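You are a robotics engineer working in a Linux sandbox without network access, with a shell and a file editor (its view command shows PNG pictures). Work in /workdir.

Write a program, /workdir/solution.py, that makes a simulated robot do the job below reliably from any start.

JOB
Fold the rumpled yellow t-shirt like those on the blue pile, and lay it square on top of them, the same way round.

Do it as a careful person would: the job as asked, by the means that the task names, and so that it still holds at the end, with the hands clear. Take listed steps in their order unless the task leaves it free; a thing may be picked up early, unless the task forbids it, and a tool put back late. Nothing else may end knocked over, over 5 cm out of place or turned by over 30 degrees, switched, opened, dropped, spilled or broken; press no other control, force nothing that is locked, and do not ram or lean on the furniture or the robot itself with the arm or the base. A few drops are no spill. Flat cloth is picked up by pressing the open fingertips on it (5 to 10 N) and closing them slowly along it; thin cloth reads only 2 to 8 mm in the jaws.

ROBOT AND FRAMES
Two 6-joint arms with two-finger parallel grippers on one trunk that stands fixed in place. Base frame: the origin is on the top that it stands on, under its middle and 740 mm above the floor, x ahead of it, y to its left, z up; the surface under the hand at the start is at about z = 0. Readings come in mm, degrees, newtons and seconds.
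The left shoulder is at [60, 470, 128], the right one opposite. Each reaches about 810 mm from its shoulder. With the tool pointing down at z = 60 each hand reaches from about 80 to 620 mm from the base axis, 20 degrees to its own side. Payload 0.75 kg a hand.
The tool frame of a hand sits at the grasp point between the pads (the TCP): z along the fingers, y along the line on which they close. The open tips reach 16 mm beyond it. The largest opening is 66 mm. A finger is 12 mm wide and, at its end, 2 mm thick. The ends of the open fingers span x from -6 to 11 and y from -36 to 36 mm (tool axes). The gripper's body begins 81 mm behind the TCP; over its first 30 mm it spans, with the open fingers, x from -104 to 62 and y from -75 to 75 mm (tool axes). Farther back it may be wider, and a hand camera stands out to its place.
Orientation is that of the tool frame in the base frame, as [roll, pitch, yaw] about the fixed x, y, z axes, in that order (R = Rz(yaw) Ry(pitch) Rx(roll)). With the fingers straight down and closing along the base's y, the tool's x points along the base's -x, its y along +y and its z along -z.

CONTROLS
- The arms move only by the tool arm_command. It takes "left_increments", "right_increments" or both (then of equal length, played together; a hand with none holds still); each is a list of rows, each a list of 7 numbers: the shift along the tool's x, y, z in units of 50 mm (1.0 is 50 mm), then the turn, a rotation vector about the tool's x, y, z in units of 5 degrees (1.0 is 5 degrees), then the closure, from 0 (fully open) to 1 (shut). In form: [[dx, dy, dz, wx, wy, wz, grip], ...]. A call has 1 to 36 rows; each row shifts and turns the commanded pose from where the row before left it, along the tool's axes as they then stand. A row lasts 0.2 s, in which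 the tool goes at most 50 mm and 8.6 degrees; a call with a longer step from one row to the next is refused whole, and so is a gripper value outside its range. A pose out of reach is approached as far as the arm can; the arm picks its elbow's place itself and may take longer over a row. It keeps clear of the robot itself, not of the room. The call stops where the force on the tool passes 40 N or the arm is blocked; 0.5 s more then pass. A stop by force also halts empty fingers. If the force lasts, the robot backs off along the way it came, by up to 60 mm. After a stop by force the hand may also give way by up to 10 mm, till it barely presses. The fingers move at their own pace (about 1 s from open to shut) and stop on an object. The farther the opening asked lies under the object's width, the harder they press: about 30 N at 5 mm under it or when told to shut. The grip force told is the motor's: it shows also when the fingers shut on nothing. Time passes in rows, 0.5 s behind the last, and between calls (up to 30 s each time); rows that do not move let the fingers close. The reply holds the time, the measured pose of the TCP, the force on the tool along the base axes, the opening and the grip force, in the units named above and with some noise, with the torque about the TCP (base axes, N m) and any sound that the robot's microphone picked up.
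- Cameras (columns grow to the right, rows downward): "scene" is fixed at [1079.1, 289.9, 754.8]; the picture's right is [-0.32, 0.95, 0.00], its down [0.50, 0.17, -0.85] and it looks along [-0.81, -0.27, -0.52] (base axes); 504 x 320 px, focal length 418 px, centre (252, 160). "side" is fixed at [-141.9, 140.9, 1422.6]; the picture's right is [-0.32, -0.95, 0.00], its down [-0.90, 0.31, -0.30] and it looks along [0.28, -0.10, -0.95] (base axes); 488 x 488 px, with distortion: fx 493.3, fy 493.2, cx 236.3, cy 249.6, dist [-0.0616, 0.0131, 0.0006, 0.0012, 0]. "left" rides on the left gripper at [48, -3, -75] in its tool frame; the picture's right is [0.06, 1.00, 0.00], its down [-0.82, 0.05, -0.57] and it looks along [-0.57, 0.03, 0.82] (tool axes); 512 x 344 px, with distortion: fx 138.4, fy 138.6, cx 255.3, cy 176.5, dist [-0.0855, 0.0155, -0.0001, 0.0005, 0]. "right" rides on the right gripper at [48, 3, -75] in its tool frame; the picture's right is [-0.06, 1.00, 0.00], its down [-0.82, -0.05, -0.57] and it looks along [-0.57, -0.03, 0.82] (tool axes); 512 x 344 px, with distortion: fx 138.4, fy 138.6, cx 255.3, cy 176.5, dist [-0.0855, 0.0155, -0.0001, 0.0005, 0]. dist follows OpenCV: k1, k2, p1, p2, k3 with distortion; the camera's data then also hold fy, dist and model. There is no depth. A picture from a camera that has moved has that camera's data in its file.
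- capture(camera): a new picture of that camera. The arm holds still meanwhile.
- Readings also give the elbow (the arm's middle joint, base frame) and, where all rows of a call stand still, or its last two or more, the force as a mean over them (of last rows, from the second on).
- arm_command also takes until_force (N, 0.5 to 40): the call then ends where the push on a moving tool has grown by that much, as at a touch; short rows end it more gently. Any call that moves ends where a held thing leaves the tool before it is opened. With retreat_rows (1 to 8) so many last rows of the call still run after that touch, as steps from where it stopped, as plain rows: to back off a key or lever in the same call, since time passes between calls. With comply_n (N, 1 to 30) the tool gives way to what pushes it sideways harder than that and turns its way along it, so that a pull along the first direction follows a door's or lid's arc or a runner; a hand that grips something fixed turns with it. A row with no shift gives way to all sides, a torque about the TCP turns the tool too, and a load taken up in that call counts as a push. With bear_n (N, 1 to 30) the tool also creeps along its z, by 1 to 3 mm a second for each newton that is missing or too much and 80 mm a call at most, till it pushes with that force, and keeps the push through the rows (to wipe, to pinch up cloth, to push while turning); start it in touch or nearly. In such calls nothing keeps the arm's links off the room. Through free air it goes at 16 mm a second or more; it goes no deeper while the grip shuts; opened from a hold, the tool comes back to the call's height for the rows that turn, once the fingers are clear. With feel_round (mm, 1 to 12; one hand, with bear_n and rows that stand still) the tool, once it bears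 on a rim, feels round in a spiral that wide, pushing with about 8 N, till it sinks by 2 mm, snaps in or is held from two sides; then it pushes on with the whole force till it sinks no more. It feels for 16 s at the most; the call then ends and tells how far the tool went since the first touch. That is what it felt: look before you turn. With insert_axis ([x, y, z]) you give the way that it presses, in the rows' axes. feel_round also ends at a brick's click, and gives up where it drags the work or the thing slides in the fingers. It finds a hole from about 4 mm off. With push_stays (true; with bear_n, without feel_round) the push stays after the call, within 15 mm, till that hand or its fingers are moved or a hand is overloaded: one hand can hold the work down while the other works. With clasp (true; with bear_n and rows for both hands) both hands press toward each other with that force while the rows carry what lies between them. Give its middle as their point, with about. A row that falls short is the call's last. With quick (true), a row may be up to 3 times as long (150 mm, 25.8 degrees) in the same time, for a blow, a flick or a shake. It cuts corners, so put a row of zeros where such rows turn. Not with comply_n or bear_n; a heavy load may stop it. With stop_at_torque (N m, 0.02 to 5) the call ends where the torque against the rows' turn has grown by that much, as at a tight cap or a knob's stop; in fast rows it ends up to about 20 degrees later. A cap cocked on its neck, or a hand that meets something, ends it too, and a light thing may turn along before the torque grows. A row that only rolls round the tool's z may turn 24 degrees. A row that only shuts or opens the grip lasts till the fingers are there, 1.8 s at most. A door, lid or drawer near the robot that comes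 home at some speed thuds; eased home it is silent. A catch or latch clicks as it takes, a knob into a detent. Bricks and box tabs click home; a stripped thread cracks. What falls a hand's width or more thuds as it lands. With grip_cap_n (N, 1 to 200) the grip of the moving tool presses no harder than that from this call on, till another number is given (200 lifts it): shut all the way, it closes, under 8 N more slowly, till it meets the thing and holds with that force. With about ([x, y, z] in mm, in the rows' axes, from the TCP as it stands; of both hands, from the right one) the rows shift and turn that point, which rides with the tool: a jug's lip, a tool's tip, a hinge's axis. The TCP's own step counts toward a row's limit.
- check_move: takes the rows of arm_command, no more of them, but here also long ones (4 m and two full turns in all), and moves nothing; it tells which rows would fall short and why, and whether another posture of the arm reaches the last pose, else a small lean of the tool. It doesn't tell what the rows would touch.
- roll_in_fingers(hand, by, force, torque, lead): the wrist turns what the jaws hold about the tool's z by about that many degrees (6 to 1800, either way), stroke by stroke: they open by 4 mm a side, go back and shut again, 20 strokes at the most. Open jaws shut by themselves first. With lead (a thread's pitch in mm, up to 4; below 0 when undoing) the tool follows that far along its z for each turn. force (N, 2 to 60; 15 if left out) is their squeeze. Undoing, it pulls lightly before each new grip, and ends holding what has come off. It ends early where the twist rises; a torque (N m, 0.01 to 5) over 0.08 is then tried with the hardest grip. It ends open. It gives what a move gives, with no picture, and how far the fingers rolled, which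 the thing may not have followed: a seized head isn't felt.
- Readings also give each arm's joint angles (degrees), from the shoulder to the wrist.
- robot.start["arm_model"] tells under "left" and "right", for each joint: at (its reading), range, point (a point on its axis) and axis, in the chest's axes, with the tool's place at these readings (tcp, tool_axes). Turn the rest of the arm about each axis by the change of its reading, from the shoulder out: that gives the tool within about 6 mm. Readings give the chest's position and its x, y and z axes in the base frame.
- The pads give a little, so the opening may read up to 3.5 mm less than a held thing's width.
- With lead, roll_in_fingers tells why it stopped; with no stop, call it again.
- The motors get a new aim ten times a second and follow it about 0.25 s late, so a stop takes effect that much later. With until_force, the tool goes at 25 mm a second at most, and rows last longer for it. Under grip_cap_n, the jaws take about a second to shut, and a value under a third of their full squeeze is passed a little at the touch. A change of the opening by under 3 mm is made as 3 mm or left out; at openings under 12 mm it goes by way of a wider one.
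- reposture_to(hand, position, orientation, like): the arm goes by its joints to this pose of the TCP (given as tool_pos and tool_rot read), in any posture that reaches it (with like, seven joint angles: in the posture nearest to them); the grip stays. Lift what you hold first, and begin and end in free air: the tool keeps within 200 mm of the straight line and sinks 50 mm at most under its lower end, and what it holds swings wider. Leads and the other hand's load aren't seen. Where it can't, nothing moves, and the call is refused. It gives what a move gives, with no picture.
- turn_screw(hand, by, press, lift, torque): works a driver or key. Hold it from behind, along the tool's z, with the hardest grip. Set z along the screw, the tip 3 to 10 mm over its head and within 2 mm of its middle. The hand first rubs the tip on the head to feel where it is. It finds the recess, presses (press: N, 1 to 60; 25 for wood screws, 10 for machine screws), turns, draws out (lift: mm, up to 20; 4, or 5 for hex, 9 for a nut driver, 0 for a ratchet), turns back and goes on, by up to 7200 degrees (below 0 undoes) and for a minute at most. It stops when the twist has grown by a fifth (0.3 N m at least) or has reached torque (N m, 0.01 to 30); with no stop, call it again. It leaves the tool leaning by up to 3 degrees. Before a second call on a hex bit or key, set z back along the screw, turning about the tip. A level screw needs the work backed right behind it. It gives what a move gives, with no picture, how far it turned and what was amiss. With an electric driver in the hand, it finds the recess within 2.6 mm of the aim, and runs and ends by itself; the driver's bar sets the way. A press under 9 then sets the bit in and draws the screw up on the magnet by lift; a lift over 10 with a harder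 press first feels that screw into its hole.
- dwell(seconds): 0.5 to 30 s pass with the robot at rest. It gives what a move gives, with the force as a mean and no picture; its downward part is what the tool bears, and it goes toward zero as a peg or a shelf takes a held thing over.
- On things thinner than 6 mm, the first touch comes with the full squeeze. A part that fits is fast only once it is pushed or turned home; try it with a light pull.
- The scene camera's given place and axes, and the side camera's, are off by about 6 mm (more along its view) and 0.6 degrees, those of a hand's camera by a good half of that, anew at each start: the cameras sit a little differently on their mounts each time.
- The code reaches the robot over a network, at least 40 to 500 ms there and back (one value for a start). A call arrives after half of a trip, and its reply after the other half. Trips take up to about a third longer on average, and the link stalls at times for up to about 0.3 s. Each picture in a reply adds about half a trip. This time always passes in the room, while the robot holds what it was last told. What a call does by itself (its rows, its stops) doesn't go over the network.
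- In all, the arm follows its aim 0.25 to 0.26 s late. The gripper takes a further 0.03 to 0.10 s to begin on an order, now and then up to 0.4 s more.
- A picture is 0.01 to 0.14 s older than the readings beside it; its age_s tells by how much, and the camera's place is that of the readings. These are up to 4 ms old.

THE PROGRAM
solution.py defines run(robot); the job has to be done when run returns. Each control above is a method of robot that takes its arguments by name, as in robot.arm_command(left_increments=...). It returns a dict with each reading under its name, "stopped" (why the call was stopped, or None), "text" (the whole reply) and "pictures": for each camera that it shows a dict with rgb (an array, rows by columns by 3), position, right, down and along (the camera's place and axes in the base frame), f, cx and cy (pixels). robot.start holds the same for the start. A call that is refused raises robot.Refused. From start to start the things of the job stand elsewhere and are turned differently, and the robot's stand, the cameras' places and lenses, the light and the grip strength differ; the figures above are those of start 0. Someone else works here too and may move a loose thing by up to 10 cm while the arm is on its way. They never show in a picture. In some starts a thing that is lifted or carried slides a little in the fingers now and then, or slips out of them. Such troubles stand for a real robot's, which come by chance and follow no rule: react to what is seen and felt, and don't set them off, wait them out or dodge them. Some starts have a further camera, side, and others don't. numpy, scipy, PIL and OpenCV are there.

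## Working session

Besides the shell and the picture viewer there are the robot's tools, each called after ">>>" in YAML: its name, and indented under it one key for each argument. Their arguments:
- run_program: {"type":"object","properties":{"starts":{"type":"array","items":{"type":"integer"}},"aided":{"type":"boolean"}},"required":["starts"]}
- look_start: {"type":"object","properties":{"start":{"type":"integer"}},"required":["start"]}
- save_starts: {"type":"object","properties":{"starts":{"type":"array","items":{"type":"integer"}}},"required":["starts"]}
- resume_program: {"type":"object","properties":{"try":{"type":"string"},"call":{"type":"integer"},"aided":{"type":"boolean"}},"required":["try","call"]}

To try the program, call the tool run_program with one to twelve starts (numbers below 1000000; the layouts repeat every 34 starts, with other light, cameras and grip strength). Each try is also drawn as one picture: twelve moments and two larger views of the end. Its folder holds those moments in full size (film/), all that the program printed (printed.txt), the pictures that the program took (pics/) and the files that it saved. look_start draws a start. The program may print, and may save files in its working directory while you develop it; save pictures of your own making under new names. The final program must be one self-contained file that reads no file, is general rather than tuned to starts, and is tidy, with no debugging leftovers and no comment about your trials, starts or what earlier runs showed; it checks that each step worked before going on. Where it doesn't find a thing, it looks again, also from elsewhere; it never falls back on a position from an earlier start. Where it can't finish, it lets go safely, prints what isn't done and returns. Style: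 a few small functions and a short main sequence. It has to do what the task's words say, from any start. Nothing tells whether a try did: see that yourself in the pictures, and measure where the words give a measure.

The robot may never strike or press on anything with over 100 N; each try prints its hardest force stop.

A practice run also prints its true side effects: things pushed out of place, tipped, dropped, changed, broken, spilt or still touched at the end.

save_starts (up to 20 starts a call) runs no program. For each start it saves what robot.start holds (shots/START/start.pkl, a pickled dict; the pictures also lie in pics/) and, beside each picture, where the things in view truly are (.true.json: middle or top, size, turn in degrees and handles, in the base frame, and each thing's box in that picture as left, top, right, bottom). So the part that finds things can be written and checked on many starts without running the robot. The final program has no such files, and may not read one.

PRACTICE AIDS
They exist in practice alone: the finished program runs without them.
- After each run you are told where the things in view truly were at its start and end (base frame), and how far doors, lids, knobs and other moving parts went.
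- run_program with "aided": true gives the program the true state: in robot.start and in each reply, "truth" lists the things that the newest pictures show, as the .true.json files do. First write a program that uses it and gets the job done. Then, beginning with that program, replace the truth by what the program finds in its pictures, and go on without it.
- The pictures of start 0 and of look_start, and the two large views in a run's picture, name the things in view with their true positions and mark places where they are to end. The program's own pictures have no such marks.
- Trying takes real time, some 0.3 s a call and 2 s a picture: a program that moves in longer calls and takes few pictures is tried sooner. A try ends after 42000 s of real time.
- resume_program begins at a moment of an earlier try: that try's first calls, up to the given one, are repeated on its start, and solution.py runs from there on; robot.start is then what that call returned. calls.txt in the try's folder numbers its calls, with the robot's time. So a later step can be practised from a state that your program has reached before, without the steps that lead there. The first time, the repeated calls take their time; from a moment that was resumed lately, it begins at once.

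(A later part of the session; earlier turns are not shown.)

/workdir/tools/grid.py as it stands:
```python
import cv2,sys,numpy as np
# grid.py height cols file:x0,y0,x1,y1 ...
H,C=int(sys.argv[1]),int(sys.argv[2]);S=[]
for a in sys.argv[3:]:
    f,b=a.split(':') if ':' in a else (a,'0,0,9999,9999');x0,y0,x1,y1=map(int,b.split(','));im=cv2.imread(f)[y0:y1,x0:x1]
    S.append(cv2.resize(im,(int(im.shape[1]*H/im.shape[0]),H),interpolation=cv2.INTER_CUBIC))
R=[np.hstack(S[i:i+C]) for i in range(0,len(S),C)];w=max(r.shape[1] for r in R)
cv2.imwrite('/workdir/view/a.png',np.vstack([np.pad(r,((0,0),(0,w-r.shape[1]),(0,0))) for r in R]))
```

View /workdir/view/a.png

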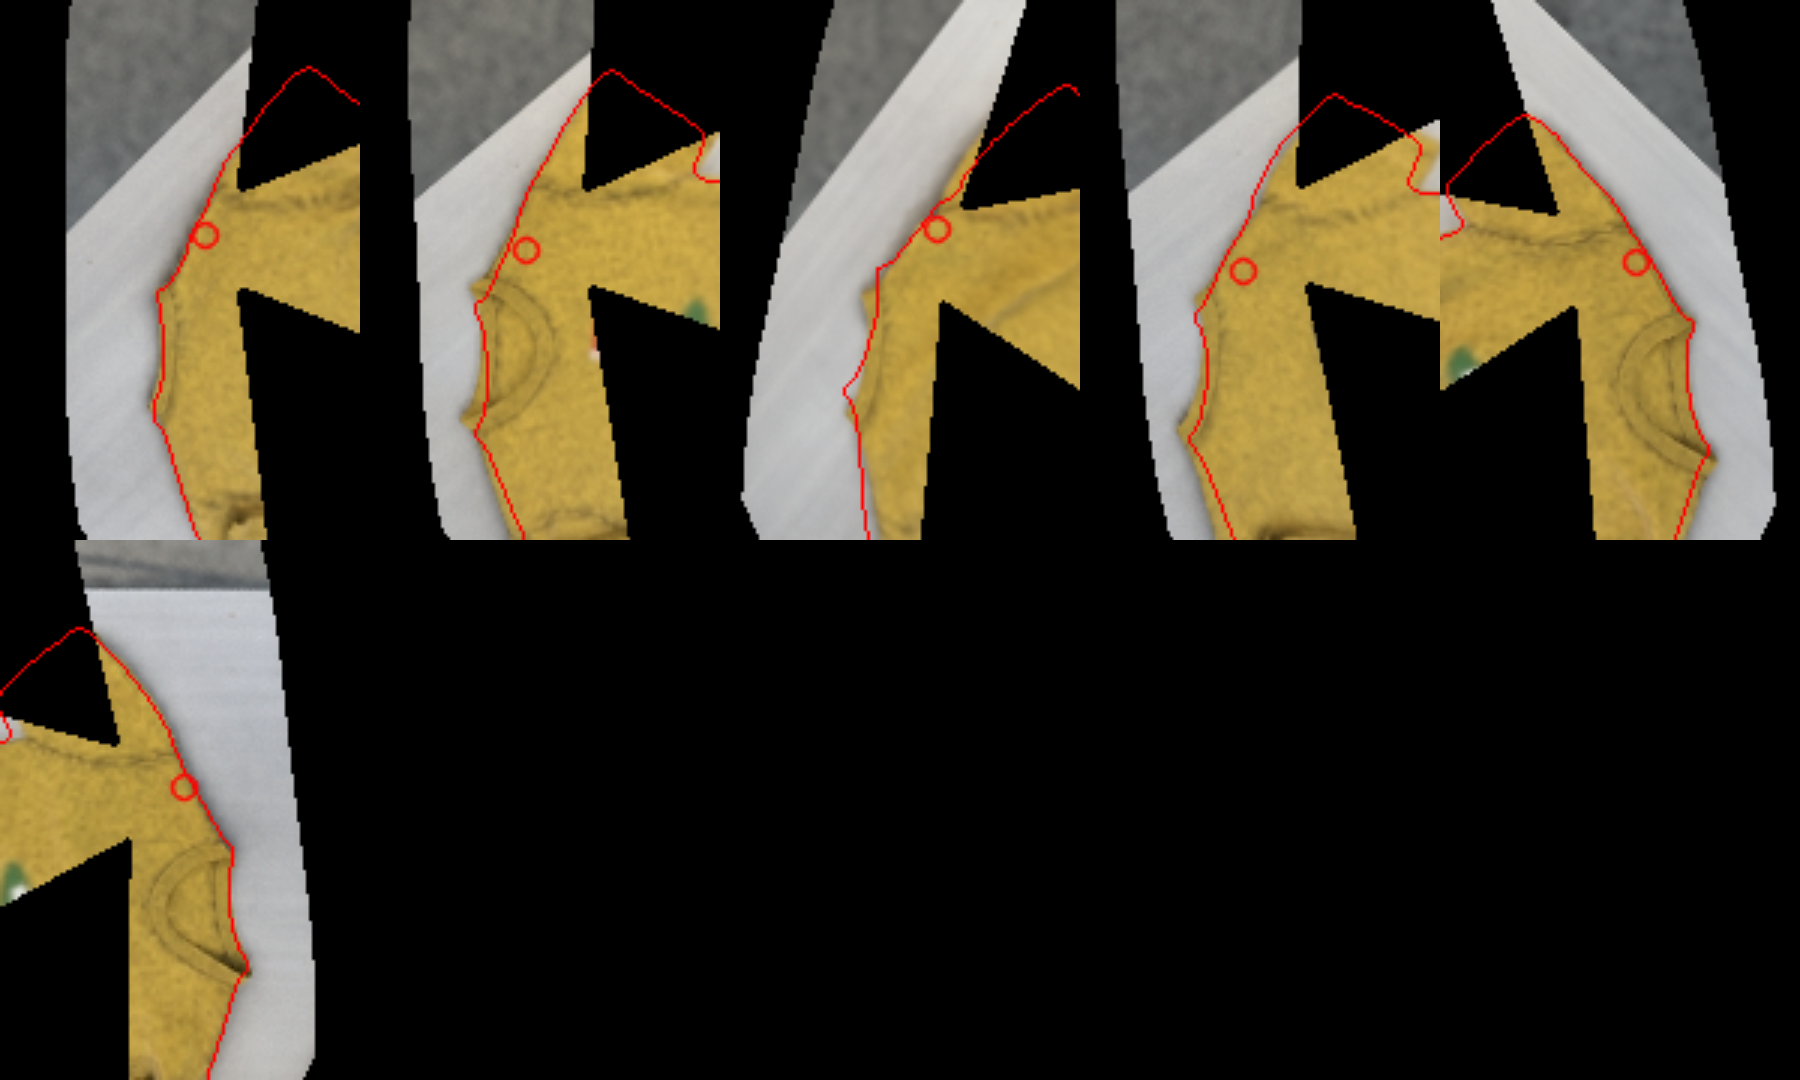

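```bash
cd /workdir/runs/043_start3 && grep -h truth log.txt | uniq -f2 | cut -c1-190; python ../../tools/grid.py 420 4 d010_state.jpg:170,30,380,190 d014_state.jpg:170,30,380,190 d009_hang.jpg:200,0,504,160 d013_hang.jpg:200,0,504,160 d008_sight.jpg d011_sight.jpg d012_sight.jpg d016_sight.jpg $(ls pics/*left.png | tail -3) film/11*.png
```

```text
[   22] truth [[197.0, -234.0, 2.0], [194.0, -142.0, 2.0], [173.0, -107.0, 1.0], [160.0, -290.0, 1.0]] [52.0, -151.0, 2.0] 0.21 73.0
[  505] truth [[458.0, -685.0, 1.0], [508.0, -686.0, 21.0], [507.0, -461.0, 2.0], [466.0, -474.0, 1.0]] [367.0, -392.0, 13.0] 0.28 80.0
[  983] truth [[283.0, -98.0, 2.0], [224.0, -110.0, 7.0], [282.0, -290.0, 26.0], [232.0, -309.0, 41.0]] [303.0, -447.0, 186.0] 0.32 187.0
[ 1351] truth [[509.0, 106.0, 377.0], [491.0, 79.0, 379.0], [536.0, -87.0, 340.0], [468.0, -111.0, 326.0]] [504.0, -302.0, 407.0] 0.29 409.0
[ 1522] truth [[166.0, 116.0, 26.0], [135.0, 95.0, 5.0], [194.0, -89.0, 44.0], [122.0, -106.0, 5.0]] [156.0, -328.0, 18.0] 0.32 44.0
[ 1998] truth [[388.0, 141.0, 5.0], [345.0, 106.0, 2.0], [387.0, 328.0, 158.0], [367.0, 351.0, 97.0]] [313.0, 144.0, 36.0] 0.22 161.0
[ 2540] truth [[356.0, -469.0, 4.0], [355.0, -460.0, 112.0], [281.0, -220.0, 1.0], [226.0, -247.0, 1.0]] [202.0, -122.0, 2.0] 0.29 186.0
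[ 2683] truth [[351.0, -466.0, 4.0], [355.0, -460.0, 111.0], [288.0, -226.0, 1.0], [228.0, -244.0, 1.0]] [228.0, -112.0, 2.0] 0.29 186.0
[ 2852] truth [[609.0, -386.0, 222.0], [620.0, -402.0, 348.0], [547.0, -209.0, 113.0], [520.0, -49.0, 212.0]] [553.0, -45.0, 317.0] 0.17 414.0
[ 2974] truth [[413.0, -374.0, 12.0], [332.0, -460.0, 2.0], [508.0, -211.0, 7.0], [352.0, -45.0, 2.0]] [306.0, -41.0, 10.0] 0.56 33.0
[ 3534] truth [[326.0, -445.0, 2.0], [323.0, -460.0, 146.0], [258.0, -165.0, 19.0], [221.0, -128.0, 1.0]] [206.0, -109.0, 6.0] 0.35 185.0
[ 3724] truth [[576.0, -353.0, 213.0], [586.0, -442.0, 377.0], [569.0, -195.0, 169.0], [533.0, -21.0, 346.0]] [530.0, -17.0, 359.0] 0.26 414.0
[ 3872] truth [[421.0, -367.0, 5.0], [305.0, -483.0, 11.0], [464.0, -200.0, 9.0], [262.0, -38.0, 9.0]] [270.0, -37.0, 21.0] 0.53 47.0
[ 4452] truth [[342.0, -345.0, 11.0], [284.0, -382.0, 148.0], [237.0, -122.0, 41.0], [303.0, -138.0, 1.0]] [302.0, -37.0, 19.0] 0.32 178.0
[ 4594] truth [[593.0, -266.0, 237.0], [537.0, -274.0, 415.0], [487.0, 0.0, 363.0], [543.0, 55.0, 172.0]] [523.0, 95.0, 398.0] 0.23 430.0
[ 4691] truth [[335.0, -282.0, 14.0], [197.0, -301.0, 17.0], [124.0, -13.0, 34.0], [335.0, 62.0, 12.0]] [174.0, 102.0, 29.0] 0.58 45.0
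```

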